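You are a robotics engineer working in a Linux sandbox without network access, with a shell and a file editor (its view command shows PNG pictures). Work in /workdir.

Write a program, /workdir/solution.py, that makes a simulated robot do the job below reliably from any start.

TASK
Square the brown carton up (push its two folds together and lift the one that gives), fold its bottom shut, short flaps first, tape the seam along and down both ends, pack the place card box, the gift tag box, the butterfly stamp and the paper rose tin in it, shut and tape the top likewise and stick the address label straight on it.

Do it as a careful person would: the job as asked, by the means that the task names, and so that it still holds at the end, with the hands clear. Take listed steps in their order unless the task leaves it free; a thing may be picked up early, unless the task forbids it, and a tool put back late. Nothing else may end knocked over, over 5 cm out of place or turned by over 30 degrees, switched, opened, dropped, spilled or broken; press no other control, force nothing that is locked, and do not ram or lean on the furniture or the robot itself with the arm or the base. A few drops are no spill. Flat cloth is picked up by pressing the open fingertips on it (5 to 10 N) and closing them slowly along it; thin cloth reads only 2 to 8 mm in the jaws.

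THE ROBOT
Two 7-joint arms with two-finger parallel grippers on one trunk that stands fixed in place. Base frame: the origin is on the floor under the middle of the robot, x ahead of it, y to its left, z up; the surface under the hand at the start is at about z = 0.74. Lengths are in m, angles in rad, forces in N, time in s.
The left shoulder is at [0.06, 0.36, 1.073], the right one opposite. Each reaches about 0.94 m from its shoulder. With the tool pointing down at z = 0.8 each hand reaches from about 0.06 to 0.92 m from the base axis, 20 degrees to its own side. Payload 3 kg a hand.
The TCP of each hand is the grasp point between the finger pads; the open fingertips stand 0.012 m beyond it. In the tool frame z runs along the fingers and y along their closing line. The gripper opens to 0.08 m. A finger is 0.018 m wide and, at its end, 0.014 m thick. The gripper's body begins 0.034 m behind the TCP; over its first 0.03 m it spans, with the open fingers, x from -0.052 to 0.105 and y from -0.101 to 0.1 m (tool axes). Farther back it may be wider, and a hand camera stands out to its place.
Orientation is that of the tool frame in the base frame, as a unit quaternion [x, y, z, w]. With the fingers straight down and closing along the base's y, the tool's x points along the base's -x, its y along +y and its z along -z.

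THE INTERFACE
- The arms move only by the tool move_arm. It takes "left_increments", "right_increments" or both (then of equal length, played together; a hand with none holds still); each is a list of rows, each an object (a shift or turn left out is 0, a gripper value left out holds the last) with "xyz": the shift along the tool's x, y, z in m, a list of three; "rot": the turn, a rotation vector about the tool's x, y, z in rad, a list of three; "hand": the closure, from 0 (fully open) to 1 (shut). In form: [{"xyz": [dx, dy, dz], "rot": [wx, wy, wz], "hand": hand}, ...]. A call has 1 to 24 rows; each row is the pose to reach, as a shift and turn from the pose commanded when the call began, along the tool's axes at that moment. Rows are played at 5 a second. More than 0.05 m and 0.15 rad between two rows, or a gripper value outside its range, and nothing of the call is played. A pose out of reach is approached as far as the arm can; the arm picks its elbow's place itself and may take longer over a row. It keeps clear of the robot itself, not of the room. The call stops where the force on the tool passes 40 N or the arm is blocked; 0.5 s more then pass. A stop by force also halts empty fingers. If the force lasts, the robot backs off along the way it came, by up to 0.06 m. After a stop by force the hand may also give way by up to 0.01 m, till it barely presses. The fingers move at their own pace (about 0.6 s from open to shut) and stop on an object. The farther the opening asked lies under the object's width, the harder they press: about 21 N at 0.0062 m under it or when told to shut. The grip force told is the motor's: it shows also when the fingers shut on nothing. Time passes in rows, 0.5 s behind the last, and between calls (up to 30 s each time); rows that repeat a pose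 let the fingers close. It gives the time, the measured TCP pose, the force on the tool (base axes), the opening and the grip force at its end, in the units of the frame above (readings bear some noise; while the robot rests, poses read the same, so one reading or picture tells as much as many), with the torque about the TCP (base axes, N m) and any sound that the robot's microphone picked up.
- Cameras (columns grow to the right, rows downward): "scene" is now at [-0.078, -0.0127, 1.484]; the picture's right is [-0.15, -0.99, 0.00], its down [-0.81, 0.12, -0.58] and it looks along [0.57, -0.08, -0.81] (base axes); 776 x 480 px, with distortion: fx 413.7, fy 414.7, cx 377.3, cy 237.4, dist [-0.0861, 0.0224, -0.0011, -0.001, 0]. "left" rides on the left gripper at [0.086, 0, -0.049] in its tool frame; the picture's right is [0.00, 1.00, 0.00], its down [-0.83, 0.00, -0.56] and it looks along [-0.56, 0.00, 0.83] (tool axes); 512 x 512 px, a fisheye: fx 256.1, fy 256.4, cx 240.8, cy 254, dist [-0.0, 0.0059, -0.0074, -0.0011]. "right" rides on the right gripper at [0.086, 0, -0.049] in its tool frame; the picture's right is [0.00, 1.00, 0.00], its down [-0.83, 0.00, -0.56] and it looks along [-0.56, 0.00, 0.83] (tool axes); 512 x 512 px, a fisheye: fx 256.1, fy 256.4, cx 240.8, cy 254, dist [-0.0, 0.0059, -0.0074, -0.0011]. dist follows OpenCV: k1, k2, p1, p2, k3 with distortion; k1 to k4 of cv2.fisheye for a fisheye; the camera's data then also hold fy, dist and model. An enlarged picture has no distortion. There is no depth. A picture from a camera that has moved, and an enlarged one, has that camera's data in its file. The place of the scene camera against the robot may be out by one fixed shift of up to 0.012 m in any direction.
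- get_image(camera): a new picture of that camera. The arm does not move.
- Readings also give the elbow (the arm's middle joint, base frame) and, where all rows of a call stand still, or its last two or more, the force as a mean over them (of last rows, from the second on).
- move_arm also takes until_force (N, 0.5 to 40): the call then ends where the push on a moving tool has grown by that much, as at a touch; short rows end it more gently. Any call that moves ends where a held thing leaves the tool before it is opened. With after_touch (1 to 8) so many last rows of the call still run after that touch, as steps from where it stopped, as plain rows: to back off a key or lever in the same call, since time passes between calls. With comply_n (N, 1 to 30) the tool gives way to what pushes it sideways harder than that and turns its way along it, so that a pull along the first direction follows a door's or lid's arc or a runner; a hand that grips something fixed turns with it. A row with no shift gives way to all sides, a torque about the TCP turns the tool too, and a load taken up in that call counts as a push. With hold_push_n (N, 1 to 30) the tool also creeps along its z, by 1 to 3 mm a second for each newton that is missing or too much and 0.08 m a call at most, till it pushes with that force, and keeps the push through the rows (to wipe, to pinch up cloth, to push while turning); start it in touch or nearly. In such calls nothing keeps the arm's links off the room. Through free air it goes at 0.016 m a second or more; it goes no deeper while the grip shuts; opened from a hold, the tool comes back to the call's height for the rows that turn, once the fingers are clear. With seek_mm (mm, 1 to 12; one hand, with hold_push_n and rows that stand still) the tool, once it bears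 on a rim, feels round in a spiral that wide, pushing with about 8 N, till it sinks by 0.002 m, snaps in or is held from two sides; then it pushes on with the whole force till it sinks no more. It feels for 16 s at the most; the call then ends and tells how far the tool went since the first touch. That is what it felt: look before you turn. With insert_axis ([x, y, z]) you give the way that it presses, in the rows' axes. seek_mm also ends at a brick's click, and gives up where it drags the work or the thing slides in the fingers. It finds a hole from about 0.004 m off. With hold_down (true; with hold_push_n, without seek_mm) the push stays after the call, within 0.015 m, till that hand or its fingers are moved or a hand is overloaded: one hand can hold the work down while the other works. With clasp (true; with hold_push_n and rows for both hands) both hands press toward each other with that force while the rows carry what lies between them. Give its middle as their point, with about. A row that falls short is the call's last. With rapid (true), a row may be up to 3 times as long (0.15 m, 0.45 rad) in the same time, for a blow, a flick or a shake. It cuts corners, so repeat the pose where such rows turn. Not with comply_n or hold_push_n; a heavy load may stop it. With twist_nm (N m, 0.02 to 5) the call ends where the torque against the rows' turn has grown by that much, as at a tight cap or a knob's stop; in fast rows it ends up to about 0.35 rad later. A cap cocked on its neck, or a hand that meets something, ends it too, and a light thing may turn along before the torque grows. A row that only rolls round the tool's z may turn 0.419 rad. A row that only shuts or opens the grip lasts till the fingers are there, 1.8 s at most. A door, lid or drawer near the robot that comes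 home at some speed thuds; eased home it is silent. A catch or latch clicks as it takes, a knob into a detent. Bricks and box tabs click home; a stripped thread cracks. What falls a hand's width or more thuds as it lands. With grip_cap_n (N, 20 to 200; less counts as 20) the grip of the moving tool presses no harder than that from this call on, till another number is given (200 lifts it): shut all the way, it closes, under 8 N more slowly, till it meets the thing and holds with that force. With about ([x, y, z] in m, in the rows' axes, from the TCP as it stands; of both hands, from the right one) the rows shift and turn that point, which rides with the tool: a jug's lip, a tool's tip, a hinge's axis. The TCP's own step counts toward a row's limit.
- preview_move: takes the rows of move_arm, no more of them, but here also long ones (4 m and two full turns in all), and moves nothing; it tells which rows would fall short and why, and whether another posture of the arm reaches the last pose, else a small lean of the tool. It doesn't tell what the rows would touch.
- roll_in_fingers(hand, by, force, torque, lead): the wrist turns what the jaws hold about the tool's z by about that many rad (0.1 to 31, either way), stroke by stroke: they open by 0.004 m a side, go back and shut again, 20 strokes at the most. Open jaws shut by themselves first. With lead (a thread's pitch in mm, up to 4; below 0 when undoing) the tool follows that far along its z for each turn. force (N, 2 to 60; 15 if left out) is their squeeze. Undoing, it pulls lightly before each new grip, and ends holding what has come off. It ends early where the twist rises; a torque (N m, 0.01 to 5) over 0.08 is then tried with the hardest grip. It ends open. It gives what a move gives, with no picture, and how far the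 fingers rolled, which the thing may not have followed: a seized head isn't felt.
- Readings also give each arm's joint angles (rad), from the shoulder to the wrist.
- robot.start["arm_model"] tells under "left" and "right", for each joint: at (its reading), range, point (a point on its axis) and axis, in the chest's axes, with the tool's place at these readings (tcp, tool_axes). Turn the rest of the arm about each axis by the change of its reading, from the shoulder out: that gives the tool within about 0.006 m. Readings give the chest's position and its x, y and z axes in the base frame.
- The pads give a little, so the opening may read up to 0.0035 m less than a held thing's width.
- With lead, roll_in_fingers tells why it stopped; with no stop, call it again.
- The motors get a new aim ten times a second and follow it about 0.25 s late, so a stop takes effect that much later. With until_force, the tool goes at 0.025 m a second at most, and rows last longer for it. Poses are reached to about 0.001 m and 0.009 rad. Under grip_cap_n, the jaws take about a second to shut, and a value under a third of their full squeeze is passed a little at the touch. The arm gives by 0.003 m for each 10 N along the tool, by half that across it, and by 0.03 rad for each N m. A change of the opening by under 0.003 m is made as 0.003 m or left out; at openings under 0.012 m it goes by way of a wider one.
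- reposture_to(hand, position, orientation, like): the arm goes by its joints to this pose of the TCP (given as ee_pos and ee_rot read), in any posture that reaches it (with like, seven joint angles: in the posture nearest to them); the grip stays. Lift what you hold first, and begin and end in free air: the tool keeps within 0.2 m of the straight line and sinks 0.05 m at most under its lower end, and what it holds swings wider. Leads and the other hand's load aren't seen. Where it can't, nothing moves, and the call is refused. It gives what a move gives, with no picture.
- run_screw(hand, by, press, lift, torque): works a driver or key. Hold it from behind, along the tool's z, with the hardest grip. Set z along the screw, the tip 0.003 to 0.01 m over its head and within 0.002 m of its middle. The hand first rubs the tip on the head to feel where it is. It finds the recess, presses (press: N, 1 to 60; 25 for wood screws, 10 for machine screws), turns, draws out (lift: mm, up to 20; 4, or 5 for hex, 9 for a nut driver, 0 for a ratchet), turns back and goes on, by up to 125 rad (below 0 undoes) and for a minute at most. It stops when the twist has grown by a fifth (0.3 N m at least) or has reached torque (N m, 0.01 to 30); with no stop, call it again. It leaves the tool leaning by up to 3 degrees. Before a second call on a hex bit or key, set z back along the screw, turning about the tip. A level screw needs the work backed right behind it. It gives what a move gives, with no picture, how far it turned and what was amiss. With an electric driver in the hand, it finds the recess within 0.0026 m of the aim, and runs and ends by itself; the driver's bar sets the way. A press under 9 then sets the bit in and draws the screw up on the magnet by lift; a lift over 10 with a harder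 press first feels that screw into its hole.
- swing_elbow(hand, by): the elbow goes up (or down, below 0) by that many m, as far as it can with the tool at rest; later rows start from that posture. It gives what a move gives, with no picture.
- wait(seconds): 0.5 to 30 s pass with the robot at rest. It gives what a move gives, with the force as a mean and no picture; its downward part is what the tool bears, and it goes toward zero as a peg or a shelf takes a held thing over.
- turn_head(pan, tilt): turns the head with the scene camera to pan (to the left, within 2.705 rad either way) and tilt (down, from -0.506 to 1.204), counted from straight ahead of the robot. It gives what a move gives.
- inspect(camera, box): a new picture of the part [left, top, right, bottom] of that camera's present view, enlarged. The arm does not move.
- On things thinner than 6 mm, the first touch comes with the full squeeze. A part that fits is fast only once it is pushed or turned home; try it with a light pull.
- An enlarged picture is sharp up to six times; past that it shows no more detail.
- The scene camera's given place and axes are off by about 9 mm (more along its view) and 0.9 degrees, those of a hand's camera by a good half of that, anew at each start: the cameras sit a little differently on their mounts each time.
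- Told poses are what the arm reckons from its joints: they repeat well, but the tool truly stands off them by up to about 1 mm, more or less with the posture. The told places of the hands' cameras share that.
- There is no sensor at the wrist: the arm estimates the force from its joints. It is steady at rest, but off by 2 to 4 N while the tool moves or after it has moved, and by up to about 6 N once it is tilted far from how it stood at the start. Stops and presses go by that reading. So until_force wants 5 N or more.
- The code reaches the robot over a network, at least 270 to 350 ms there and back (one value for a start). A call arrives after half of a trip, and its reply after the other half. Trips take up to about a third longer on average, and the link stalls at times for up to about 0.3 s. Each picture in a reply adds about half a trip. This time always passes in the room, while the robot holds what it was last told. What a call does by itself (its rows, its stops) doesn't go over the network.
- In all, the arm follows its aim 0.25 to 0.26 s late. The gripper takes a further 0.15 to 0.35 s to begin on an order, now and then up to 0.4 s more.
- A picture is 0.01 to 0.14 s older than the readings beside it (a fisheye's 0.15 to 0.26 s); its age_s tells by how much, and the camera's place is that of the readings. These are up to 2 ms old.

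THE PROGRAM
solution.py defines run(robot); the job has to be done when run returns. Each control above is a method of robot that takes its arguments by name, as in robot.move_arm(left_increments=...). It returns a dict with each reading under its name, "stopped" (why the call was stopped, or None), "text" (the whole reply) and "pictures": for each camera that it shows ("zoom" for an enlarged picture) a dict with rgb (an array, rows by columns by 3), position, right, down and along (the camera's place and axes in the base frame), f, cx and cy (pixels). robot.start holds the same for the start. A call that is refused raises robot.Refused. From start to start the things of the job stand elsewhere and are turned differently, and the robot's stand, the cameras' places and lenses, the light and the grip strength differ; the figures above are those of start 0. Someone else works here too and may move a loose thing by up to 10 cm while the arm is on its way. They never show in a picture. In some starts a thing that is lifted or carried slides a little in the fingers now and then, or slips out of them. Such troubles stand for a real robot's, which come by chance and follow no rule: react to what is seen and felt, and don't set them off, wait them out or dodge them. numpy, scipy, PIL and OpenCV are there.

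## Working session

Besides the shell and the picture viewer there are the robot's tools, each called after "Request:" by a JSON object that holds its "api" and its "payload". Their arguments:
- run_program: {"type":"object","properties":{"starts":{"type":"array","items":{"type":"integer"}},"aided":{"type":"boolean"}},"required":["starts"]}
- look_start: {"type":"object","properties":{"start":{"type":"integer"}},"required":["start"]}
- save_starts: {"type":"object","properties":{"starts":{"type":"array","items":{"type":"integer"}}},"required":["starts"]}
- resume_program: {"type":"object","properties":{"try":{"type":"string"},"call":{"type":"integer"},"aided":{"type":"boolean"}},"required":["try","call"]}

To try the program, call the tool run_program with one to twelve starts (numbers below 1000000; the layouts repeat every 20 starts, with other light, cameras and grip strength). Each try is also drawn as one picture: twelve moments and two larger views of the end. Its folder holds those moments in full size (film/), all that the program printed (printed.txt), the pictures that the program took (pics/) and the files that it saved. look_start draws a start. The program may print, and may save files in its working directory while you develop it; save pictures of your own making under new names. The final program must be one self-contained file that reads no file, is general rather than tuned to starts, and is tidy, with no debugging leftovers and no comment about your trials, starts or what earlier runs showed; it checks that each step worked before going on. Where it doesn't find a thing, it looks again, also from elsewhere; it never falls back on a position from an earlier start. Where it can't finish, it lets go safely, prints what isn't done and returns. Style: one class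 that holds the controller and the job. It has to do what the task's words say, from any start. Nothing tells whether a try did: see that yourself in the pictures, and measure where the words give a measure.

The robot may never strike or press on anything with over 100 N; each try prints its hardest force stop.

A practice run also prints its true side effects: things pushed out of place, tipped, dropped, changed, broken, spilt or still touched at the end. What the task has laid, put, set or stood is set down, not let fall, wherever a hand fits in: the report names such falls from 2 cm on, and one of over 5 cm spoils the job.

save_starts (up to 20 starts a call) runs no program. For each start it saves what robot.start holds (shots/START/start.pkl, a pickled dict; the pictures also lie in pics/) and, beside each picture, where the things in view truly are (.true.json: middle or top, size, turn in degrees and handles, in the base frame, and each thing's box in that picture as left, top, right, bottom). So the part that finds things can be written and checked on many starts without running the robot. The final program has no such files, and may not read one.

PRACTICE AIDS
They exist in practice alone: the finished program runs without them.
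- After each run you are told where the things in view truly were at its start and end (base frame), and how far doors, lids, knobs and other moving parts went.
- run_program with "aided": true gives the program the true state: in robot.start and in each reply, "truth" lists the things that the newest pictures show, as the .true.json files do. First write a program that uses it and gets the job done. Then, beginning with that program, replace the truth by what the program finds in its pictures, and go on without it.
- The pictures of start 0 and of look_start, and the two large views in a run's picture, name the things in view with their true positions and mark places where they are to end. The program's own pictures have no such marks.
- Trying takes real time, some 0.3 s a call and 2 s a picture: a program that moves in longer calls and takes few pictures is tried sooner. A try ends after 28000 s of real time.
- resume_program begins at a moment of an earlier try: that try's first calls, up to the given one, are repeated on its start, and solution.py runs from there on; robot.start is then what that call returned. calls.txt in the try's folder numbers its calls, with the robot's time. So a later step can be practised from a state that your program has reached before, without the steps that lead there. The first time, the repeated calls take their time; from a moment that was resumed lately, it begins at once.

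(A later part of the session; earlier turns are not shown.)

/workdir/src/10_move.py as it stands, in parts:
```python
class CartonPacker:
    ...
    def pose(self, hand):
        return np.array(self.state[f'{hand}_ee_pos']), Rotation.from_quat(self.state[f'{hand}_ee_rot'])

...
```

Request:
{"api": "run_program", "payload": {"starts": [31,32,33,34,35,36,37,38,39], "aided": true}}

```text
start 31: the program ran to its end; ended at 1321 s after 598 calls; force stops 1, the hardest at 40 N; side effects: none; picture: runs/080_start31/film.png
truly, at the start (base frame, m): place card box middle [0.631, 0.295, 0.762], turned 123.0 degrees; brown carton inside top [0.589, 0.079, 0.818], turned -90.0 degrees; gift tag box middle [0.578, 0.372, 0.76], turned 123.0 degrees; butterfly stamp middle [0.742, 0.366, 0.759], turned 128.0 degrees; paper rose tin middle [0.691, 0.445, 0.762], turned 123.0 degrees; address label middle [0.632, -0.492, 0.815], turned -112.0 degrees; brown carton right bottom flap middle [0.547, -0.106, 0.744], turned to -0.0 degrees (shut 90.0, open 0.0); brown carton back bottom flap middle [0.544, -0.07, 0.751], turned to 0.0 degrees (shut 90.0, open 0.0); brown carton back wall middle [0.632, -0.071, 0.751], turned to 178.0 degrees (shut 90.0, open 0.0); red parcel tape gun middle [0.626, -0.315, 0.769], turned -7.0 degrees; brown carton back top flap middle [0.721, -0.072, 0.751], turned to 0.0 degrees (shut 90.0, open 0.0); brown carton front bottom flap middle [0.545, 0.079, 0.742], turned to 0.0 degrees (shut 90.0, open 0.0); brown carton left bottom flap middle [0.549, 0.115, 0.748], turned to 0.0 degrees (shut 90.0, open 0.0); order board middle [0.658, 0.368, 0.743], turned 123.0 degrees; brown carton left wall middle [0.634, 0.114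, 0.748], turned to 2.0 degrees (shut 90.0, open 0.0); brown carton front top flap middle [0.722, 0.078, 0.742], turned to 0.0 degrees (shut 90.0, open 0.0)
truly, at the end (base frame, m): brown carton middle [0.645, 0.042, 0.792], turned -108.0 degrees; paper rose tin middle [0.559, 0.064, 0.819], turned -60.0 degrees; address label middle [0.604, 0.044, 0.845], turned -18.0 degrees; label feeder middle [0.655, -0.501, 0.777], turned -112.0 degrees; red parcel tape gun middle [0.628, -0.312, 0.769], turned -8.0 degrees; order board middle [0.658, 0.368, 0.743], turned 123.0 degrees; brown carton left top flap middle [0.595, 0.132, 0.837], turned to 94.0 degrees (shut 90.0, open 0.0); brown carton left wall middle [0.605, 0.168, 0.792], turned to 87.4 degrees (shut 90.0, open 0.0); brown carton back top flap middle [0.534, 0.07, 0.843], turned to 90.2 degrees (shut 90.0, open 0.0); brown carton front top flap middle [0.609, 0.053, 0.843], turned to 90.4 degrees (shut 90.0, open 0.0); brown carton back wall middle [0.497, 0.082, 0.792], turned to 92.6 degrees (shut 90.0, open 0.0)
truly, parts that move: brown carton right bottom flap turns from 90 (shut) to 0 (open) degrees: -0 at the start, -0 to 167.6 on the way, 89.7 at the end; brown carton back bottom flap turns from 90 (shut) to 0 (open) degrees: 0 at the start, 0 to 90.3 on the way, 90 at the end; brown carton back wall turns from 90 (shut) to 0 (open) degrees: 178 at the start, 45.3 to 178 on the way, 92.6 at the end; brown carton back top flap turns from 90 (shut) to 0 (open) degrees: 0 at the start, -85.1 to 90.4 on the way, 90.2 at the end; brown carton front bottom flap turns from 90 (shut) to 0 (open) degrees: 0 at the start, 0 to 90.3 on the way, 90 at the end; brown carton left bottom flap turns from 90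 (shut) to 0 (open) degrees: 0 at the start, 0 to 169.7 on the way, 89.7 at the end; brown carton left wall turns from 90 (shut) to 0 (open) degrees: 2 at the start, 2 to 134.7 on the way, 87.4 at the end; brown carton front top flap turns from 90 (shut) to 0 (open) degrees: 0 at the start, -88 to 90.4 on the way, 90.4 at the end

start 32: the program ran to its end; ended at 1282 s after 571 calls; force stops 1, the hardest at 40 N; side effects: none; picture: runs/080_start32/film.png
truly, at the start (base frame, m): brown carton middle [0.487, 0.25, 0.742], turned -83.0 degrees; place card box middle [0.551, 0.504, 0.762], turned 99.0 degrees; brown carton inside top [0.443, 0.245, 0.818], turned -83.0 degrees; gift tag box middle [0.534, 0.597, 0.76], turned 99.0 degrees; butterfly stamp middle [0.681, 0.524, 0.759], turned 104.0 degrees; paper rose tin middle [0.667, 0.617, 0.762], turned 99.0 degrees; address label middle [0.476, -0.317, 0.815], turned -105.0 degrees; brown carton back bottom flap middle [0.416, 0.091, 0.751], turned to 0.0 degrees (shut 90.0, open 0.0); order board middle [0.605, 0.56, 0.743], turned 99.0 degrees; brown carton back wall middle [0.505, 0.101, 0.751], turned to 178.0 degrees (shut 90.0, open 0.0); red parcel tape gun middle [0.477, -0.132, 0.769], turned 10.0 degrees; brown carton left bottom flap middle [0.399, 0.275, 0.748], turned to 0.0 degrees (shut 90.0, open 0.0); brown carton left wall middle [0.483, 0.285, 0.748], turned to 2.0 degrees (shut 90.0, open 0.0); brown carton back top flap middle [0.593, 0.111, 0.751], turned to 0.0 degrees (shut 90.0, open 0.0); brown carton front bottom flap middle [0.399, 0.24, 0.742], turned to 0.0 degrees (shut 90.0, open 0.0); brown carton left top flap middle [0.568, 0.295, 0.748],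 turned to 0.0 degrees (shut 90.0, open 0.0)
truly, at the end (base frame, m): brown carton middle [0.464, 0.153, 0.792], turned 174.0 degrees; paper rose tin middle [0.468, 0.247, 0.819], turned -162.0 degrees; address label middle [0.476, -0.317, 0.815], turned -105.0 degrees; brown carton back top flap middle [0.47, 0.269, 0.843], turned to 90.4 degrees (shut 90.0, open 0.0); brown carton left top flap middle [0.542, 0.221, 0.838], turned to 91.8 degrees (shut 90.0, open 0.0); label feeder middle [0.502, -0.323, 0.777], turned -105.0 degrees; brown carton back wall middle [0.474, 0.307, 0.792], turned to 92.5 degrees (shut 90.0, open 0.0); brown carton left wall middle [0.58, 0.218, 0.792], turned to 87.5 degrees (shut 90.0, open 0.0); brown carton front top flap middle [0.468, 0.191, 0.843], turned to 90.3 degrees (shut 90.0, open 0.0); brown carton right top flap middle [0.396, 0.24, 0.835], turned to 97.0 degrees (shut 90.0, open 0.0); order board middle [0.605, 0.56, 0.743], turned 99.0 degrees; tea towel middle [0.745, -0.586, 0.756], its own corners [[0.72, -0.513, 0.741], [0.617, -0.609, 0.741], [0.862, -0.639, 0.744], [0.793, -0.471, 0.742]], 28% lying open; brown carton right wall middle [0.358, 0.242, 0.792], turned to 87.5 degrees (shut 90.0, open 0.0); brown carton front bottom flap middle [0.468, 0.191, 0.742], turned to 90.0 degrees (shut 90.0, open 0.0); red parcel tape gun middle [0.462, -0.136, 0.769], turned 3.0 degrees; carton leaflet middle [0.776, 0.078, 0.873], turned -95.0 degrees
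truly, parts that move: brown carton back bottom flap turns from 90 (shut) to 0 (open) degrees: 0 at the start, 0 to 90.3 on the way, 90 at the end; brown carton back wall turns from 90 (shut) to 0 (open) degrees: 178 at the start, 45.9 to 178 on the way, 92.5 at the end; brown carton left bottom flap turns from 90 (shut) to 0 (open) degrees: 0 at the start, 0 to 167.7 on the way, 89.7 at the end; brown carton left wall turns from 90 (shut) to 0 (open) degrees: 2 at the start, 2 to 134.1 on the way, 87.5 at the end; brown carton back top flap turns from 90 (shut) to 0 (open) degrees: 0 at the start, -87.5 to 90.5 on the way, 90.4 at the end; brown carton front bottom flap turns from 90 (shut) to 0 (open) degrees: 0 at the start, 0 to 90.3 on the way, 90 at the end; brown carton left top flap turns from 90 (shut) to 0 (open) degrees: 0 at the start, 0 to 166.3 on the way, 91.8 at the end; brown carton front top flap turns from 90 (shut) to 0 (open) degrees: 0 at the start, -87.7 to 90.4 on the way, 90.3 at the end

start 33: the program ran to its end; ended at 1314 s after 620 calls; force stops 0; side effects: none; picture: runs/080_start33/film.png
truly, at the start (base frame, m): brown carton middle [0.416, 0.106, 0.742], turned -80.0 degrees; place card box middle [0.405, 0.375, 0.762], turned 122.0 degrees; brown carton inside top [0.372, 0.098, 0.818], turned -80.0 degrees; gift tag box middle [0.353, 0.454, 0.76], turned 122.0 degrees; butterfly stamp middle [0.518, 0.445, 0.759], turned 127.0 degrees; paper rose tin middle [0.468, 0.525, 0.762], turned 122.0 degrees; address label middle [0.459, -0.399, 0.815], turned -115.0 degrees; order board middle [0.433, 0.448, 0.743], turned 122.0 degrees; brown carton back top flap middle [0.531, -0.026, 0.751], turned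 to 0.0 degrees (shut 90.0, open 0.0); brown carton back wall middle [0.443, -0.042, 0.751], turned to 178.0 degrees (shut 90.0, open 0.0); brown carton front top flap middle [0.504, 0.122, 0.742], turned to 0.0 degrees (shut 90.0, open 0.0); brown carton left top flap middle [0.493, 0.156, 0.748], turned to 0.0 degrees (shut 90.0, open 0.0); brown carton left wall middle [0.41, 0.14, 0.748], turned to 2.0 degrees (shut 90.0, open 0.0); brown carton back bottom flap middle [0.356, -0.058, 0.751], turned to 0.0 degrees (shut 90.0, open 0.0); carton leaflet middle [0.748, 0.004, 0.873], turned -98.0 degrees; brown carton front bottom flap middle [0.329, 0.09, 0.742], turned to 0.0 degrees (shut 90.0, open 0.0)
truly, at the end (base frame, m): brown carton middle [0.539, 0.115, 0.792], turned -108.0 degrees; address label middle [0.502, 0.13, 0.845], turned 163.0 degrees; label feeder middle [0.483, -0.411, 0.777], turned -114.0 degrees; brown carton left top flap middle [0.488, 0.205, 0.839], turned to 90.0 degrees (shut 90.0, open 0.0); brown carton left wall middle [0.498, 0.242, 0.792], turned to 87.5 degrees (shut 90.0, open 0.0); brown carton front top flap middle [0.503, 0.126, 0.843], turned to 90.3 degrees (shut 90.0, open 0.0); order board middle [0.433, 0.448, 0.743], turned 122.0 degrees; brown carton back top flap middle [0.427, 0.143, 0.843], turned to 90.0 degrees (shut 90.0, open 0.0); red parcel tape gun middle [0.442, -0.202, 0.769], turned -3.0 degrees; brown carton back wall middle [0.391, 0.155, 0.793], turned to 92.5 degrees (shut 90.0, open 0.0); brown carton right top flap middle [0.441, 0.065, 0.839], turned to 90.0 degrees (shut 90.0, open 0.0); tea towel middle [0.695, -0.686, 0.756], its own corners [[0.67, -0.613, 0.741], [0.567, -0.709, 0.741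], [0.812, -0.739, 0.744], [0.743, -0.571, 0.742]], 28% lying open
truly, parts that move: brown carton back top flap turns from 90 (shut) to 0 (open) degrees: 0 at the start, -85.8 to 90.3 on the way, 90 at the end; brown carton back wall turns from 90 (shut) to 0 (open) degrees: 178 at the start, 45.7 to 178 on the way, 92.5 at the end; brown carton front top flap turns from 90 (shut) to 0 (open) degrees: 0 at the start, -86.2 to 90.3 on the way, 90.3 at the end; brown carton left top flap turns from 90 (shut) to 0 (open) degrees: 0 at the start, 0 to 166.7 on the way, 90 at the end; brown carton left wall turns from 90 (shut) to 0 (open) degrees: 2 at the start, 2 to 134.3 on the way, 87.5 at the end; brown carton back bottom flap turns from 90 (shut) to 0 (open) degrees: 0 at the start, 0 to 90.3 on the way, 90 at the end; brown carton front bottom flap turns from 90 (shut) to 0 (open) degrees: 0 at the start, 0 to 90.3 on the way, 89.9 at the end; brown carton right bottom flap turns from 90 (shut) to 0 (open) degrees: -0 at the start, -0 to 169.4 on the way, 89.7 at the end

start 34: the program ran to its end; ended at 1202 s after 547 calls; force stops 0; side effects: none; picture: runs/080_start34/film.png
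truly, at the start (base frame, m): brown carton middle [0.415, 0.064, 0.742], turned -66.0 degrees; place card box middle [0.416, 0.329, 0.762], turned 81.0 degrees; brown carton inside top [0.374, 0.046, 0.818], turned -66.0 degrees; gift tag box middle [0.428, 0.423, 0.76], turned 81.0 degrees; butterfly stamp middle [0.546, 0.309, 0.759], turned 86.0 degrees; paper rose tin middle [0.561, 0.402, 0.762], turned 81.0 degrees; address label middle [0.499, -0.448, 0.815], turned -82.0 degrees; brown carton back top flap middle [0.556, -0.038, 0.751], turned to 0.0 degrees (shut 90.0, open 0.0); brown carton back wall middle [0.475, -0.074, 0.751], turned to 178.0 degrees (shut 90.0, open 0.0); order board middle [0.484, 0.366, 0.743], turned 81.0 degrees; red parcel tape gun middle [0.486, -0.28, 0.769], turned 6.0 degrees; carton leaflet middle [0.768, 0.045, 0.873], turned -98.0 degrees; brown carton back bottom flap middle [0.393, -0.109, 0.751], turned to 0.0 degrees (shut 90.0, open 0.0); brown carton front top flap middle [0.496, 0.099, 0.742], turned to 0.0 degrees (shut 90.0, open 0.0); brown carton left top flap middle [0.479, 0.13, 0.748], turned to 0.0 degrees (shut 90.0, open 0.0); brown carton left wall middle [0.401, 0.096, 0.748], turned to 2.0 degrees (shut 90.0, open 0.0)
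truly, at the end (base frame, m): brown carton middle [0.569, 0.091, 0.792], turned -107.0 degrees; paper rose tin middle [0.479, 0.114, 0.819], turned -101.0 degrees; address label middle [0.499, -0.448, 0.815], turned -82.0 degrees; label feeder middle [0.524, -0.444, 0.777], turned -82.0 degrees; brown carton left top flap middle [0.518, 0.181, 0.839], turned to 90.3 degrees (shut 90.0, open 0.0); brown carton left wall middle [0.527, 0.218, 0.792], turned to 88.0 degrees (shut 90.0, open 0.0); order board middle [0.484, 0.366, 0.743], turned 81.0 degrees; red parcel tape gun middle [0.492, -0.25, 0.769], turned 9.0 degrees; brown carton front top flap middle [0.532, 0.102, 0.843], turned to 90.3 degrees (shut 90.0, open 0.0); brown carton back top flap middle [0.457, 0.12, 0.843], turned to 90.3 degrees (shut 90.0, open 0.0); brown carton back wall middle [0.421, 0.131, 0.792], turned to 92.0 degrees (shut 90.0, open 0.0)
truly, parts that move: brown carton back top flap turns from 90 (shut) to 0 (open) degrees: 0 at the start, -87.1 to 90.4 on the way, 90.3 at the end; brown carton back wall turns from 90 (shut) to 0 (open) degrees: 178 at the start, 45.6 to 178 on the way, 92 at the end; brown carton back bottom flap turns from 90 (shut) to 0 (open) degrees: 0 at the start, -1.5 to 90.3 on the way, 90 at the end; brown carton front top flap turns from 90 (shut) to 0 (open) degrees: 0 at the start, -85.2 to 90.3 on the way, 90.3 at the end; brown carton left top flap turns from 90 (shut) to 0 (open) degrees: 0 at the start, 0 to 161.4 on the way, 90.3 at the end; brown carton left wall turns from 90 (shut) to 0 (open) degrees: 2 at the start, 2 to 134.4 on the way, 88 at the end; brown carton right bottom flap turns from 90 (shut) to 0 (open) degrees: -0 at the start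, -0 to 166.9 on the way, 89.7 at the end; brown carton right wall turns from 90 (shut) to 0 (open) degrees: 2 at the start, 2 to 89.4 on the way, 88 at the end

start 35: the program ran to its end; ended at 1185 s after 570 calls; force stops 0; side effects: none; picture: runs/080_start35/film.png
truly, at the start (base frame, m): brown carton middle [0.49, 0.012, 0.742], turned -77.0 degrees; place card box middle [0.546, 0.298, 0.762], turned 94.0 degrees; brown carton inside top [0.447, 0.001, 0.818], turned -77.0 degrees; gift tag box middle [0.537, 0.391, 0.76], turned 94.0 degrees; butterfly stamp middle [0.677, 0.306, 0.759], turned 99.0 degrees; paper rose tin middle [0.672, 0.4, 0.762], turned 94.0 degrees; address label middle [0.538, -0.516, 0.815], turned -81.0 degrees; brown carton back wall middle [0.525, -0.134, 0.751], turned to 178.0 degrees (shut 90.0, open 0.0); brown carton back top flap middle [0.611, -0.114, 0.751], turned to -0.0 degrees (shut 90.0, open 0.0); carton leaflet middle [0.76, -0.045, 0.873], turned -87.0 degrees; brown carton back bottom flap middle [0.438, -0.155, 0.751], turned to 0.0 degrees (shut 90.0, open 0.0); brown carton front top flap middle [0.577, 0.032, 0.742], turned to 0.0 degrees (shut 90.0, open 0.0); brown carton left top flap middle [0.565, 0.065, 0.748], turned to 0.0 degrees (shut 90.0, open 0.0); brown carton left wall middle [0.482, 0.046, 0.748], turned to 2.0 degrees (shut 90.0, open 0.0); order board middle [0.605, 0.348, 0.743], turned 94.0 degrees; brown carton front bottom flap middle [0.404, -0.009, 0.742], turned to 0.0 degrees (shut 90.0, open 0.0)
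truly, at the end (base frame, m): brown carton middle [0.563, 0.042, 0.792], turned -107.0 degrees; paper rose tin middle [0.475, 0.064, 0.819], turned -88.0 degrees; address label middle [0.519, 0.043, 0.845], turned -18.0 degrees; red parcel tape gun middle [0.566, -0.328, 0.769], turned -4.0 degrees; label feeder middle [0.563, -0.513, 0.777], turned -81.0 degrees; order board middle [0.605, 0.348, 0.743], turned 94.0 degrees; brown carton left top flap middle [0.512, 0.132, 0.839], turned to 90.0 degrees (shut 90.0, open 0.0); brown carton left wall middle [0.521, 0.169, 0.792], turned to 87.7 degrees (shut 90.0, open 0.0); brown carton front top flap middle [0.527, 0.053, 0.843], turned to 90.3 degrees (shut 90.0, open 0.0); brown carton back top flap middle [0.451, 0.07, 0.843], turned to 90.1 degrees (shut 90.0, open 0.0)
truly, parts that move: brown carton back wall turns from 90 (shut) to 0 (open) degrees: 178 at the start, 45 to 178 on the way, 92.3 at the end; brown carton back top flap turns from 90 (shut) to 0 (open) degrees: -0 at the start, -85 to 90.3 on the way, 90.1 at the end; brown carton back bottom flap turns from 90 (shut) to 0 (open) degrees: 0 at the start, 0 to 90.3 on the way, 90 at the end; brown carton front top flap turns from 90 (shut) to 0 (open) degrees: 0 at the start, -86.3 to 90.3 on the way, 90.3 at the end; brown carton left top flap turns from 90 (shut) to 0 (open) degrees: 0 at the start, 0 to 164.1 on the way, 90 at the end; brown carton left wall turns from 90 (shut) to 0 (open) degrees: 2 at the start, 2 to 135 on the way, 87.7 at the end; brown carton front bottom flap turns from 90 (shut) to 0 (open) degrees: 0 at the start, 0 to 90.3 on the way, 90 at the end; brown carton right wall turns from 90 (shut) to 0 (open) degrees: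 2 at the start, 2 to 90.6 on the way, 87.7 at the end

start 36: the program ran to its end; ended at 1239 s after 564 calls; force stops 0; side effects: none; picture: runs/080_start36/film.png
truly, at the start (base frame, m): brown carton middle [0.51, 0.17, 0.742], turned -90.0 degrees; place card box middle [0.686, 0.567, 0.762], turned -45.0 degrees; brown carton inside top [0.465, 0.17, 0.818], turned -90.0 degrees; gift tag box middle [0.755, 0.503, 0.76], turned -45.0 degrees; butterfly stamp middle [0.593, 0.473, 0.759], turned -40.0 degrees; paper rose tin middle [0.66, 0.407, 0.762], turned -45.0 degrees; address label middle [0.544, -0.335, 0.815], turned -90.0 degrees; brown carton back bottom flap middle [0.421, 0.02, 0.751], turned to 0.0 degrees (shut 90.0, open 0.0); brown carton back wall middle [0.51, 0.02, 0.751], turned to 178.0 degrees (shut 90.0, open 0.0); red parcel tape gun middle [0.53, -0.19, 0.769], turned 0.0 degrees; brown carton back top flap middle [0.599, 0.02, 0.751], turned to 0.0 degrees (shut 90.0, open 0.0); order board middle [0.676, 0.49, 0.743], turned -45.0 degrees; brown carton front bottom flap middle [0.421, 0.17, 0.742], turned to 0.0 degrees (shut 90.0, open 0.0); brown carton left bottom flap middle [0.425, 0.205, 0.748], turned to 0.0 degrees (shut 90.0, open 0.0); brown carton left wall middle [0.51, 0.205, 0.748], turned to 2.0 degrees (shut 90.0, open 0.0); brown carton left top flap middle [0.595, 0.205, 0.748], turned to 0.0 degrees (shut 90.0, open 0.0)
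truly, at the end (base frame, m): brown carton middle [0.581, 0.209, 0.792], turned -109.0 degrees; paper rose tin middle [0.49, 0.232, 0.819], turned 132.0 degrees; address label middle [0.539, 0.21, 0.845], turned -18.0 degrees; brown carton left top flap middle [0.533, 0.3, 0.839], turned to 90.0 degrees (shut 90.0, open 0.0); brown carton left wall middle [0.543, 0.336, 0.792], turned to 87.5 degrees (shut 90.0, open 0.0); brown carton front top flap middle [0.545, 0.221, 0.843], turned to 90.3 degrees (shut 90.0, open 0.0); label feeder middle [0.569, -0.335, 0.777], turned -90.0 degrees; brown carton back top flap middle [0.47, 0.239, 0.843], turned to 90.2 degrees (shut 90.0, open 0.0); order board middle [0.676, 0.49, 0.743], turned -45.0 degrees; brown carton right top flap middle [0.483, 0.161, 0.839], turned to 90.0 degrees (shut 90.0, open 0.0); brown carton back wall middle [0.434, 0.252, 0.792], turned to 92.5 degrees (shut 90.0, open 0.0); red parcel tape gun middle [0.531, -0.2, 0.769], turned -7.0 degrees; brown carton back bottom flap middle [0.47, 0.239, 0.742], turned to 90.0 degrees (shut 90.0, open 0.0); brown carton right wall middle [0.472, 0.124, 0.792], turned to 87.5 degrees (shut 90.0, open 0.0); brown carton right bottom flap middle [0.483, 0.161, 0.745], turned to 89.7 degrees (shut 90.0, open 0.0); tea towel middle [0.795, -0.636, 0.756], its own corners [[0.77, -0.563, 0.741], [0.667, -0.659, 0.741], [0.912, -0.689, 0.744], [0.843, -0.521, 0.742]], 28% lying open
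truly, parts that move: brown carton back bottom flap turns from 90 (shut) to 0 (open) degrees: 0 at the start, 0 to 90.3 on the way, 90 at the end; brown carton back wall turns from 90 (shut) to 0 (open) degrees: 178 at the start, 45.8 to 178 on the way, 92.5 at the end; brown carton back top flap turns from 90 (shut) to 0 (open) degrees: 0 at the start, -87.4 to 90.3 on the way, 90.2 at the end; brown carton front bottom flap turns from 90 (shut) to 0 (open) degrees: 0 at the start, 0 to 90.3 on the way, 90 at the end; brown carton left bottom flap turns from 90 (shut) to 0 (open) degrees: 0 at the start, 0 to 166.4 on the way, 89.7 at the end; brown carton left wall turns from 90 (shut) to 0 (open) degrees: 2 at the start, 2 to 134.2 on the way, 87.5 at the end; brown carton left top flap turns from 90 (shut) to 0 (open) degrees: 0 at the start, 0 to 165.2 on the way, 90 at the end; brown carton front top flap turns from 90 (shut) to 0 (open) degrees: 0 at the start, -87.9 to 90.3 on the way, 90.3 at the end

start 37: the program ran to its end; ended at 1198 s after 548 calls; force stops 0; side effects: none; picture: runs/080_start37/film.png
truly, at the start (base frame, m): brown carton middle [0.529, 0.083, 0.742], turned -105.0 degrees; place card box middle [0.623, 0.389, 0.762], turned -81.0 degrees; brown carton inside top [0.486, 0.095, 0.818], turned -105.0 degrees; gift tag box middle [0.641, 0.297, 0.76], turned -81.0 degrees; butterfly stamp middle [0.493, 0.368, 0.759], turned -76.0 degrees; paper rose tin middle [0.508, 0.275, 0.762], turned -81.0 degrees; address label middle [0.572, -0.517, 0.815], turned -75.0 degrees; order board middle [0.57, 0.333, 0.743], turned -81.0 degrees; carton leaflet middle [0.818, -0.02, 0.873], turned -91.0 degrees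; brown carton back top flap middle [0.576, -0.085, 0.751], turned to 0.0 degrees (shut 90.0, open 0.0); red parcel tape gun middle [0.526, -0.306, 0.769], turned 2.0 degrees; brown carton left bottom flap middle [0.456, 0.139, 0.748], turned to 0.0 degrees (shut 90.0, open 0.0); brown carton back wall middle [0.49, -0.062, 0.751], turned to 178.0 degrees (shut 90.0, open 0.0); brown carton left wall middle [0.538, 0.117, 0.748], turned to 2.0 degrees (shut 90.0, open 0.0); brown carton front bottom flap middle [0.443, 0.106, 0.742], turned to 0.0 degrees (shut 90.0, open 0.0); brown carton front top flap middle [0.614, 0.06, 0.742], turned to 0.0 degrees (shut 90.0, open 0.0)
truly, at the end (base frame, m): brown carton middle [0.584, 0.038, 0.792], turned -108.0 degrees; paper rose tin middle [0.494, 0.059, 0.82], turned 96.0 degrees; address label middle [0.545, 0.048, 0.845], turned -18.0 degrees; label feeder middle [0.597, -0.511, 0.777], turned -75.0 degrees; red parcel tape gun middle [0.526, -0.299, 0.769], turned 4.0 degrees; order board middle [0.57, 0.333, 0.743], turned -81.0 degrees; brown carton left top flap middle [0.534, 0.129, 0.839], turned to 89.9 degrees (shut 90.0, open 0.0); brown carton left wall middle [0.545, 0.166, 0.792], turned to 88.3 degrees (shut 90.0, open 0.0); brown carton back top flap middle [0.473, 0.069, 0.843], turned to 90.1 degrees (shut 90.0, open 0.0); brown carton front top flap middle [0.548, 0.05, 0.843], turned to 90.2 degrees (shut 90.0, open 0.0)
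truly, parts that move: brown carton back top flap turns from 90 (shut) to 0 (open) degrees: 0 at the start, -85.9 to 90.3 on the way, 90.1 at the end; brown carton left bottom flap turns from 90 (shut) to 0 (open) degrees: 0 at the start, 0 to 171.4 on the way, 89.7 at the end; brown carton back wall turns from 90 (shut) to 0 (open) degrees: 178 at the start, 45.5 to 178 on the way, 91.7 at the end; brown carton left wall turns from 90 (shut) to 0 (open) degrees: 2 at the start, 2 to 134.5 on the way, 88.3 at the end; brown carton front bottom flap turns from 90 (shut) to 0 (open) degrees: 0 at the start, 0 to 90.4 on the way, 89.9 at the end; brown carton front top flap turns from 90 (shut) to 0 (open) degrees: 0 at the start, -88.5 to 90.3 on the way, 90.2 at the end; brown carton right top flap turns from 90 (shut) to 0 (open) degrees: -0 at the start, -0 to 166.7 on the way, 89.9 at the end; brown carton left top flap turns from 90 (shut) to 0 (open) degrees: 0 at the start, 0 to 167.8 on the way, 89.9 at the end

start 38: the program ran to its end; ended at 193 s after 81 calls; force stops 3, the hardest at 53 N; side effects: none; picture: runs/080_start38/film.png
truly, at the start (base frame, m): brown carton middle [0.452, 0.01, 0.742], turned -79.0 degrees; place card box middle [0.463, 0.24, 0.762], turned 148.0 degrees; brown carton inside top [0.408, 0.001, 0.818], turned -79.0 degrees; gift tag box middle [0.381, 0.287, 0.76], turned 148.0 degrees; butterfly stamp middle [0.533, 0.352, 0.759], turned 153.0 degrees; paper rose tin middle [0.453, 0.402, 0.762], turned 148.0 degrees; address label middle [0.501, -0.527, 0.815], turned -70.0 degrees; order board middle [0.456, 0.318, 0.743], turned 148.0 degrees; brown carton back top flap middle [0.567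, -0.12, 0.751], turned to 0.0 degrees (shut 90.0, open 0.0); carton leaflet middle [0.767, 0.033, 0.873], turned -94.0 degrees; brown carton back wall middle [0.48, -0.137, 0.751], turned to 178.0 degrees (shut 90.0, open 0.0); red parcel tape gun middle [0.487, -0.323, 0.769], turned 6.0 degrees; brown carton front top flap middle [0.539, 0.027, 0.742], turned to 0.0 degrees (shut 90.0, open 0.0); brown carton left top flap middle [0.528, 0.06, 0.748], turned to 0.0 degrees (shut 90.0, open 0.0); brown carton back bottom flap middle [0.393, -0.154, 0.751], turned to 0.0 degrees (shut 90.0, open 0.0); brown carton left wall middle [0.445, 0.044, 0.748], turned to 2.0 degrees (shut 90.0, open 0.0)
truly, at the end (base frame, m): brown carton middle [0.495, 0.06, 0.742], turned -92.0 degrees; place card box middle [0.462, 0.261, 0.762], turned 142.0 degrees; brown carton inside top [0.45, 0.062, 0.818], turned -92.0 degrees; gift tag box middle [0.383, 0.304, 0.76], turned 149.0 degrees; butterfly stamp middle [0.534, 0.37, 0.759], turned 154.0 degrees; paper rose tin middle [0.454, 0.418, 0.762], turned 148.0 degrees; address label middle [0.501, -0.527, 0.815], turned -70.0 degrees; label feeder middle [0.526, -0.518, 0.777], turned -70.0 degrees; red parcel tape gun middle [0.487, -0.323, 0.769], turned 6.0 degrees; order board middle [0.457, 0.334, 0.743], turned 149.0 degrees; brown carton right top flap middle [0.572, -0.129, 0.744], turned to 0.1 degrees (shut 90.0, open 0.0); brown carton right wall middle [0.487, -0.125, 0.744], turned to 2.0 degrees (shut 90.0, open 0.0)
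truly, parts that move: brown carton back top flap turns from 90 (shut) to 0 (open) degrees: 0 at the start, 0 to 0 on the way, 0 at the end; brown carton back wall turns from 90 (shut) to 0 (open) degrees: 178 at the start, 178 to 178 on the way, 178 at the end; brown carton front top flap turns from 90 (shut) to 0 (open) degrees: 0 at the start, -0.1 to 0.1 on the way, -0 at the end; brown carton left top flap turns from 90 (shut) to 0 (open) degrees: 0 at the start, 0 to 0.1 on the way, 0.1 at the end; brown carton back bottom flap turns from 90 (shut) to 0 (open) degrees: 0 at the start, 0 to 0.4 on the way, 0.3 at the end; brown carton left wall turns from 90 (shut) to 0 (open) degrees: 2 at the start, 2 to 2 on the way, 2 at the end; brown carton right top flap turns from 90 (shut) to 0 (open) degrees: -0 at the start, -0 to 0.1 on the way, 0.1 at the end; brown carton right wall turns from 90 (shut) to 0 (open) degrees: 2 at the start, 2 to 2 on the way, 2 at the end

start 39: the program ran to its end; ended at 683 s after 309 calls; force stops 4, the hardest at 40 N; side effects: none; picture: runs/080_start39/film.png
truly, at the start (base frame, m): brown carton middle [0.356, 0.149, 0.742], turned -85.0 degrees; place card box middle [0.442, 0.388, 0.762], turned 100.0 degrees; brown carton inside top [0.312, 0.146, 0.818], turned -85.0 degrees; gift tag box middle [0.423, 0.48, 0.76], turned 100.0 degrees; butterfly stamp middle [0.572, 0.41, 0.759], turned 105.0 degrees; paper rose tin middle [0.556, 0.502, 0.762], turned 100.0 degrees; address label middle [0.468, -0.418, 0.815], turned -94.0 degrees; order board middle [0.495, 0.444, 0.743], turned 100.0 degrees; brown carton back top flap middle [0.457, 0.008, 0.751], turned to 0.0 degrees (shut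 90.0, open 0.0); brown carton front top flap middle [0.445, 0.157, 0.742], turned to 0.0 degrees (shut 90.0, open 0.0); brown carton left top flap middle [0.438, 0.192, 0.748], turned to 0.0 degrees (shut 90.0, open 0.0); brown carton back wall middle [0.369, 0.0, 0.751], turned to 178.0 degrees (shut 90.0, open 0.0); carton leaflet middle [0.722, 0.074, 0.873], turned -83.0 degrees; brown carton left wall middle [0.353, 0.184, 0.748], turned to 2.0 degrees (shut 90.0, open 0.0); brown carton back bottom flap middle [0.28, -0.008, 0.751], turned to 0.0 degrees (shut 90.0, open 0.0); brown carton front bottom flap middle [0.268, 0.142, 0.742], turned to 0.0 degrees (shut 90.0, open 0.0)
truly, at the end (base frame, m): brown carton middle [0.443, 0.089, 0.742], turned 99.0 degrees; place card box middle [0.441, 0.39, 0.762], turned 98.0 degrees; brown carton inside top [0.487, 0.096, 0.818], turned 99.0 degrees; gift tag box middle [0.423, 0.48, 0.76], turned 100.0 degrees; butterfly stamp middle [0.572, 0.41, 0.759], turned 105.0 degrees; paper rose tin middle [0.556, 0.502, 0.762], turned 100.0 degrees; address label middle [0.468, -0.418, 0.815], turned -94.0 degrees; label feeder middle [0.494, -0.42, 0.777], turned -94.0 degrees; order board middle [0.495, 0.444, 0.743], turned 100.0 degrees; brown carton right wall middle [0.425, 0.203, 0.819], turned to 87.5 degrees (shut 90.0, open 0.0); red parcel tape gun middle [0.457, -0.21, 0.769], turned -12.0 degrees; brown carton back bottom flap middle [0.492, 0.103, 0.857], turned to 90.2 degrees (shut 90.0, open 0.0); brown carton back wall middle [0.442, 0.095, 0.895], turned to 92.5 degrees (shut 90.0, open 0.0); brown carton right top flap middle [0.341, 0.19, 0.818], turned to -0.0 degrees (shut 90.0, open 0.0);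 carton leaflet middle [0.722, 0.074, 0.873], turned -83.0 degrees; brown carton front bottom flap middle [0.492, 0.097, 0.78], turned to 90.2 degrees (shut 90.0, open 0.0)
truly, parts that move: brown carton back top flap turns from 90 (shut) to 0 (open) degrees: 0 at the start, -0.1 to 0.8 on the way, 0.4 at the end; brown carton front top flap turns from 90 (shut) to 0 (open) degrees: 0 at the start, 0 to 1.4 on the way, 1.2 at the end; brown carton left top flap turns from 90 (shut) to 0 (open) degrees: 0 at the start, 0 to 0 on the way, 0 at the end; brown carton back wall turns from 90 (shut) to 0 (open) degrees: 178 at the start, 46.3 to 178 on the way, 92.5 at the end; brown carton left wall turns from 90 (shut) to 0 (open) degrees: 2 at the start, 2 to 133.7 on the way, 87.5 at the end; brown carton back bottom flap turns from 90 (shut) to 0 (open) degrees: 0 at the start, 0 to 90.3 on the way, 90.2 at the end; brown carton front bottom flap turns from 90 (shut) to 0 (open) degrees: 0 at the start, 0 to 90.3 on the way, 90.2 at the end; brown carton right wall turns from 90 (shut) to 0 (open) degrees: 2 at the start, 2 to 133.7 on the way, 87.5 at the end
```

```bash
cd /workdir; cat > tools/brief.sh <<'EOF'
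#!/bin/bash
# brief.sh n [pattern]: short view of the troubles in the last n runs
for d in $(ls -d /workdir/runs/* | tail -${1:-1}); do echo "## $(basename $d)"; cat $d/log.txt | grep -E "${2:-FAIL|TROUBLE|Trouble in|STOP|LABEL|ELBOW|MOVED|see .* False}" | grep -v "TROUBLE left .0.6.*1.08\|TROUBLE left .0.599.*1.08\|TROUBLE right . *0.6 *-0.4" | sed "s/  */ /g; s/'//g; s/<lambda>:*[0-9]*, //g; s/<genexpr>:*[0-9]*, //g; s/; the commanded pose[^[]*/ /" | cut -c1-170 | head -${3:-24}; done
EOF
chmod +x tools/brief.sh; tools/brief.sh 9; grep -h "see laid" runs/080*/log.txt | cut -c1-100
```

```text
## 080_start31
 #112 STOP stopped in row 6 (right hand): the held thing left the tool [stroke, take_gun, shift, move]
TROUBLE at call 112 t 258 [tape_half:1170, stroke:1138, take_gun:1089, shift:324, move:304, check_loads:321]
TROUBLE left [0.593 0.116 0.936] [-1.6 -0.3 7.4] [-0.91 1.02 1.38 2.06 -0.74 0.9 -1.03]
TROUBLE right [ 0.592 -0.327 0.813] [-0.7 2.4 -2.8] [-1.28 1.08 1.19 2.38 -2.21 0.83 -1.56]
 #382 STOP stopped in row 8 (right hand): the force on the tool passed its limit at 40 N (the readings are from after the stop); th [fold_long_flaps, fold, play, move]
TROUBLE at call 382 t 843 [fold_flaps:995, fold_long_flaps:987, fold:979, play:790, move:311]
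TROUBLE left [0.617 0.048 0.864] [ 1.1 -0.9 8.3] [-0.09 1.1 0.92 1.24 -0.59 1.65 0.54]
TROUBLE right [0.532 0.071 0.862] [-5.3 0.6 1.9] [-1.38 -0.87 2.17 2.04 0.44 0.39 0.92]
LABEL off [10. -2. 2.] yaw 0.0 [0.844, 0.845]
## 080_start32
 #270 STOP stopped in row 6 (right hand): the force on the tool passed its limit at 40 N (the readings are from after the stop); th [set_upright, roll_over, play, move]
TROUBLE at call 270 t 580 [set_upright:947, roll_over:917, play:790, move:311]
TROUBLE left [0.519 0.33 0.868] [-2.6 -0.8 -1.8] [-0.72 0.67 0.35 2.14 1.03 1.57 -1.16]
TROUBLE right [0.469 0.044 0.872] [ 3.3 0.2 -0.3] [ 0.1 0.54 0.44 2.38 2.31 1.2 -1.53]
TROUBLE at call 377 t 818 [fold_flaps:995, fold_long_flaps:984, play:790, move:311]
TROUBLE left [0.618 0.191 0.914] [0.6 2.2 3.4] [-0.35 0.39 0.66 2.08 -0.34 0.78 0.26]
TROUBLE right [0.32 0.27 0.927] [-0.1 0.6 -0.1] [-1.67 -0.58 2.8 1.66 0.22 0.94 1.31]
 #485 see carton False score 0.13 moved [0. 0. 0.] err carton -4.0 2.2 -1.3
 #491 see carton False score 0.12 moved [0. 0. 0.] err carton -3.7 1.9 -0.8
 #497 see carton False score 0.13 moved [0. 0. 0.] err carton -3.4 1.9 -0.9
 #503 see carton False score 0.12 moved [0. 0. 0.] err carton -3.4 1.9 -0.8
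TROUBLE at call 507 t 1118 [turn_on:954, approach:813]
 #514 see carton False score 0.15 moved [0. 0. 0.] err carton -3.4 1.9 -0.8
 #520 see carton False score 0.15 moved [0. 0. 0.] err carton -3.4 1.9 -0.9
 #526 see carton False score 0.17 moved [0. 0. 0.] err carton -3.4 1.9 -0.8
 #532 see carton False score 0.16 moved [0. 0. 0.] err carton -3.4 1.9 -0.8
TROUBLE at call 536 t 1196 [turn_on:954, approach:813]
TROUBLE right [ 0.601 -0.4 1.08 ] [ 0.4 0.9 -2.2] [-1.58 0.55 1.7 2.04 -0.58 1.24 0.35]
 #543 see carton False score 0.15 moved [0. 0. 0.] err carton -4.6 1.9 -1.3
 #549 see carton False score 0.15 moved [0. 0. 0.] err carton -3.4 1.9 -0.8
 #555 see carton False score 0.16 moved [0. 0. 0.] err carton -3.4 1.9 -0.8
 #561 see carton False score 0.15 moved [0. 0. 0.] err carton -3.7 1.9 -0.9
TROUBLE at call 565 t 1274 [turn_on:954, approach:813]
FAILED at call 570 RuntimeError(gave up: tape the top) []
## 080_start33
 #478 STOP stopped in row 9 (right hand): the held thing left the tool [tape_half, stroke, roll, move]
TROUBLE at call 478 t 1041 [tape_half:1170, stroke:1147, roll:1135, move:304, check_loads:321]
TROUBLE left [0.486 0.203 0.86 ] [ 0. 1.2 -0.1] [-1.3 1.22 1.38 2.45 -1.1 0.9 -0.98]
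TROUBLE right [ 0.373 -0.191 1.015] [ 0.3 2.7 -0.1] [-1.51 1.2 1.59 2.5 -0.03 1.29 -2.83]
TROUBLE at call 580 t 1244 [smooth_label:1292, play:790, move:311]
TROUBLE right [0.503 0.14 0.859] [-1. 0.4 -0.6] [-1.31 -1.58 1.58 1.64 1.57 1.57 2.08]
TROUBLE at call 595 t 1272 [smooth_label:1292, play:790, move:311]
TROUBLE right [0.503 0.144 0.863] [-0.9 0. -0.5] [-1.31 -1.54 1.6 1.63 1.54 1.53 2.07]
TROUBLE at call 612 t 1302 [smooth_label:1292, play:790, move:311]
TROUBLE right [0.503 0.143 0.867] [-0.5 0.5 -0.4] [-1.31 -1.54 1.59 1.63 1.54 1.54 2.07]
FAILED at call 619 RuntimeError(gave up: stick the label on) []
## 080_start34
TROUBLE at call 518 t 1148 [lay_label:1264, peel_label:1239, play:790, move:311]
TROUBLE right [ 0.437 -0.455 0.846] [-0.3 -0.6 -0.1] [-1.46 0.44 1.02 2.99 -0.03 -0.57 -2.26]
TROUBLE at call 529 t 1168 [lay_label:1264, peel_label:1239, play:790, move:311]
TROUBLE right [ 0.436 -0.457 0.848] [ 1.7 0.4 -2.5] [-1.4 0.39 0.93 2.99 -0.13 -0.57 -2.15]
TROUBLE at call 540 t 1189 [lay_label:1264, peel_label:1239, play:790, move:311]
TROUBLE right [ 0.437 -0.459 0.844] [ 0.5 1. -1.1] [-1.47 0.45 1.02 2.98 -0.01 -0.57 -2.29]
FAILED at call 546 RuntimeError(gave up: stick the label on) []
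## 080_start35
 #327 STOP stopped in row 4 (left hand): the held thing left the tool [approach, hover, rise, move]
TROUBLE at call 327 t 685 [pack:1208, approach:807, hover:798, rise:365, move:304, check_loads:321]
TROUBLE left [0.676 0.306 0.932] [-1.8 0.6 0.7] [-0.68 0.95 1.06 1.45 -0.6 1.6 0.6 ]
LABEL off [12. -5. 2.] yaw -1.0 [0.845, 0.845]
## 080_start36
TROUBLE at call 543 t 1188 [smooth_label:1288, hover:801, move:311]
TROUBLE right [0.54 0.166 1.052] [ 0.3 -2. 1.1] [ 1.6 1.4 -1.82 1.25 1.49 1.86 2.07]
TROUBLE at call 550 t 1208 [smooth_label:1288, hover:801, move:311]
TROUBLE right [0.537 0.168 1.054] [1.5 0.4 1.5] [ 1.61 1.4 -1.82 1.26 1.49 1.86 2.07]
TROUBLE at call 557 t 1226 [smooth_label:1288, hover:801, move:311]
TROUBLE right [0.539 0.168 1.05 ] [ 0.9 0.2 -0.9] [ 1.58 1.46 -1.88 1.25 1.56 1.9 2.07]
FAILED at call 563 RuntimeError(gave up: stick the label on) []
## 080_start37
 #290 STOP stopped in row 7 (left hand): the force on the tool changed by as much as was asked [grasp, play, move]
 #294 MOVED gift tag box [-17.3 71.9 1.1] err gift t -0.9 -0.3 -0.2 [pack, grasp]
 #504 ELBOW [ 0.02 -0.68 1.122] [attempt:1341, lay_label:1264, peel_label:1239, play:790]
LABEL off [ 3. -2. 2.] yaw 0.0 [0.845, 0.845]
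## 080_start38
 #41 STOP stopped in row 2 (left hand): the force on the tool passed its limit at 40 N (the readings are from after the stop); the [square_up, open_folds, play, move]
TROUBLE at call 41 t 92 [square_up:875, open_folds:858, play:790, move:311]
TROUBLE left [0.503 0.174 0.787] [-1.7 -1.7 -1.1] [0.25 0.39 0.15 2.45 0.29 0.28 1.61]
TROUBLE right [ 0.472 -0.234 0.794] [-1.4 -1.5 0.3] [0.18 0.29 0.14 2.62 0.46 0.21 1.51]
 #55 STOP stopped in row 2 (left hand): the force on the tool passed its limit at 40 N (the readings are from after the stop); the [square_up, open_folds, play, move]
TROUBLE at call 55 t 129 [square_up:875, open_folds:858, play:790, move:311]
TROUBLE left [0.499 0.175 0.789] [-0.6 -2.6 0.1] [0.24 0.38 0.15 2.47 0.3 0.28 1.6 ]
TROUBLE right [ 0.472 -0.233 0.794] [ 0.3 -1.2 0.3] [0.18 0.29 0.14 2.62 0.44 0.21 1.53]
 #73 STOP stopped in row 12 (right hand): the force on the tool passed its limit at 53 N (the readings are from after the stop); t [attempt, square_up, play, move]
TROUBLE at call 73 t 177 [square_up:876, play:790, move:311]
TROUBLE left [0.499 0.134 0.777] [ 0.4 0.1 -0.4] [-0.88 1.04 1.02 2.39 0.64 0.31 0.78]
TROUBLE right [ 0.475 -0.178 0.896] [0.7 0.8 0. ] [0.2 0.02 0.2 2.59 0.27 0.49 1.8 ]
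FAILED at call 80 RuntimeError(gave up: square the carton up) []
## 080_start39
 #225 STOP stopped in row 5 (right hand): the force on the tool passed its limit at 40 N (the readings are from after the stop); th [stroke, put_gun_down, play, move]
TROUBLE at call 225 t 501 [tape_half:1170, stroke:1148, put_gun_down:1098, play:790, move:311]
TROUBLE left [0.454 0.192 0.933] [0.1 2.3 0.6] [-1.42 1.2 1.6 2.55 -0.98 0.99 -0.92]
TROUBLE right [ 0.418 -0.218 0.777] [-0.2 1.7 -3.8] [-2.11 -0.36 2.56 2.59 -2.41 0.28 -0.03]
 #272 STOP stopped in row 6 (right hand): the force on the tool passed its limit at 40 N (the readings are from after the stop); th [set_upright, roll_over, play, move]
TROUBLE at call 272 t 600 [set_upright:947, roll_over:919, play:790, move:311]
TROUBLE left [0.378 0.217 0.864] [ 1.8 1.1 -4.4] [-0.33 0.37 0.11 2.78 1.61 1.53 -1.59]
TROUBLE right [ 0.419 -0.044 0.868] [ 0.3 -2.2 3.4] [ 0.03 0.42 0.29 2.52 1.81 1.3 -1.42]
 #286 STOP stopped in row 6 (right hand): the force on the tool passed its limit at 40 N (the readings are from after the stop); th [set_upright, roll_over, play, move]
TROUBLE at call 286 t 632 [set_upright:947, roll_over:917, play:790, move:311]
TROUBLE left [0.375 0.235 0.879] [ 1. -0.2 -4.2] [-0.36 0.31 0.08 2.8 1.55 1.55 -1.55]
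TROUBLE right [ 0.418 -0.059 0.88 ] [-1.1 -0.7 3.7] [-0.02 0.44 0.27 2.52 1.76 1.41 -1.4 ]
 #301 STOP stopped in row 5 (right hand): the force on the tool passed its limit at 40 N (the readings are from after the stop); th [set_upright, roll_over, play, move]
TROUBLE at call 301 t 666 [set_upright:947, roll_over:919, play:790, move:311]
TROUBLE left [0.377 0.222 0.864] [ 1. 2.8 -4. ] [-0.34 0.38 0.1 2.78 1.59 1.54 -1.59]
TROUBLE right [ 0.419 -0.046 0.868] [-2.9 -1.5 9. ] [ 0.02 0.43 0.29 2.52 1.8 1.31 -1.41]
FAILED at call 308 RuntimeError(gave up: turn the carton over) []
  #581 see laid label True score 0.52 moved [-3.8 -5.6 -1.1] err laid l -2.4 0.3 -0.5
  #596 see laid label True score 0.51 moved [0.3 0.  0.3] err laid l -2.1 0.3 -0.2
  #573 see laid label True score 0.58 moved [-0.6  3.1 -0.3] err laid l -2.6 -2.2 -0.6
  #553 see laid label True score 0.73 moved [-8.4 -6.9 -0.8] err laid l -4.9 -1.6 0.1
  #568 see laid label True score 0.73 moved [0. 0. 0.] err laid l -4.9 -1.6 0.1
  #542 see laid label True score 0.57 moved [-6.2 -8.8  0.6] err laid l -5.2 -3.7 -0.1
  #531 see laid label True score 0.61 moved [-3.1 -0.6 -0.3] err laid l -2.2 1.2 -0.3
  #546 see laid label True score 0.60 moved [ 0.   0.3 -0.3] err laid l -3.2 1.5 -0.5
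```

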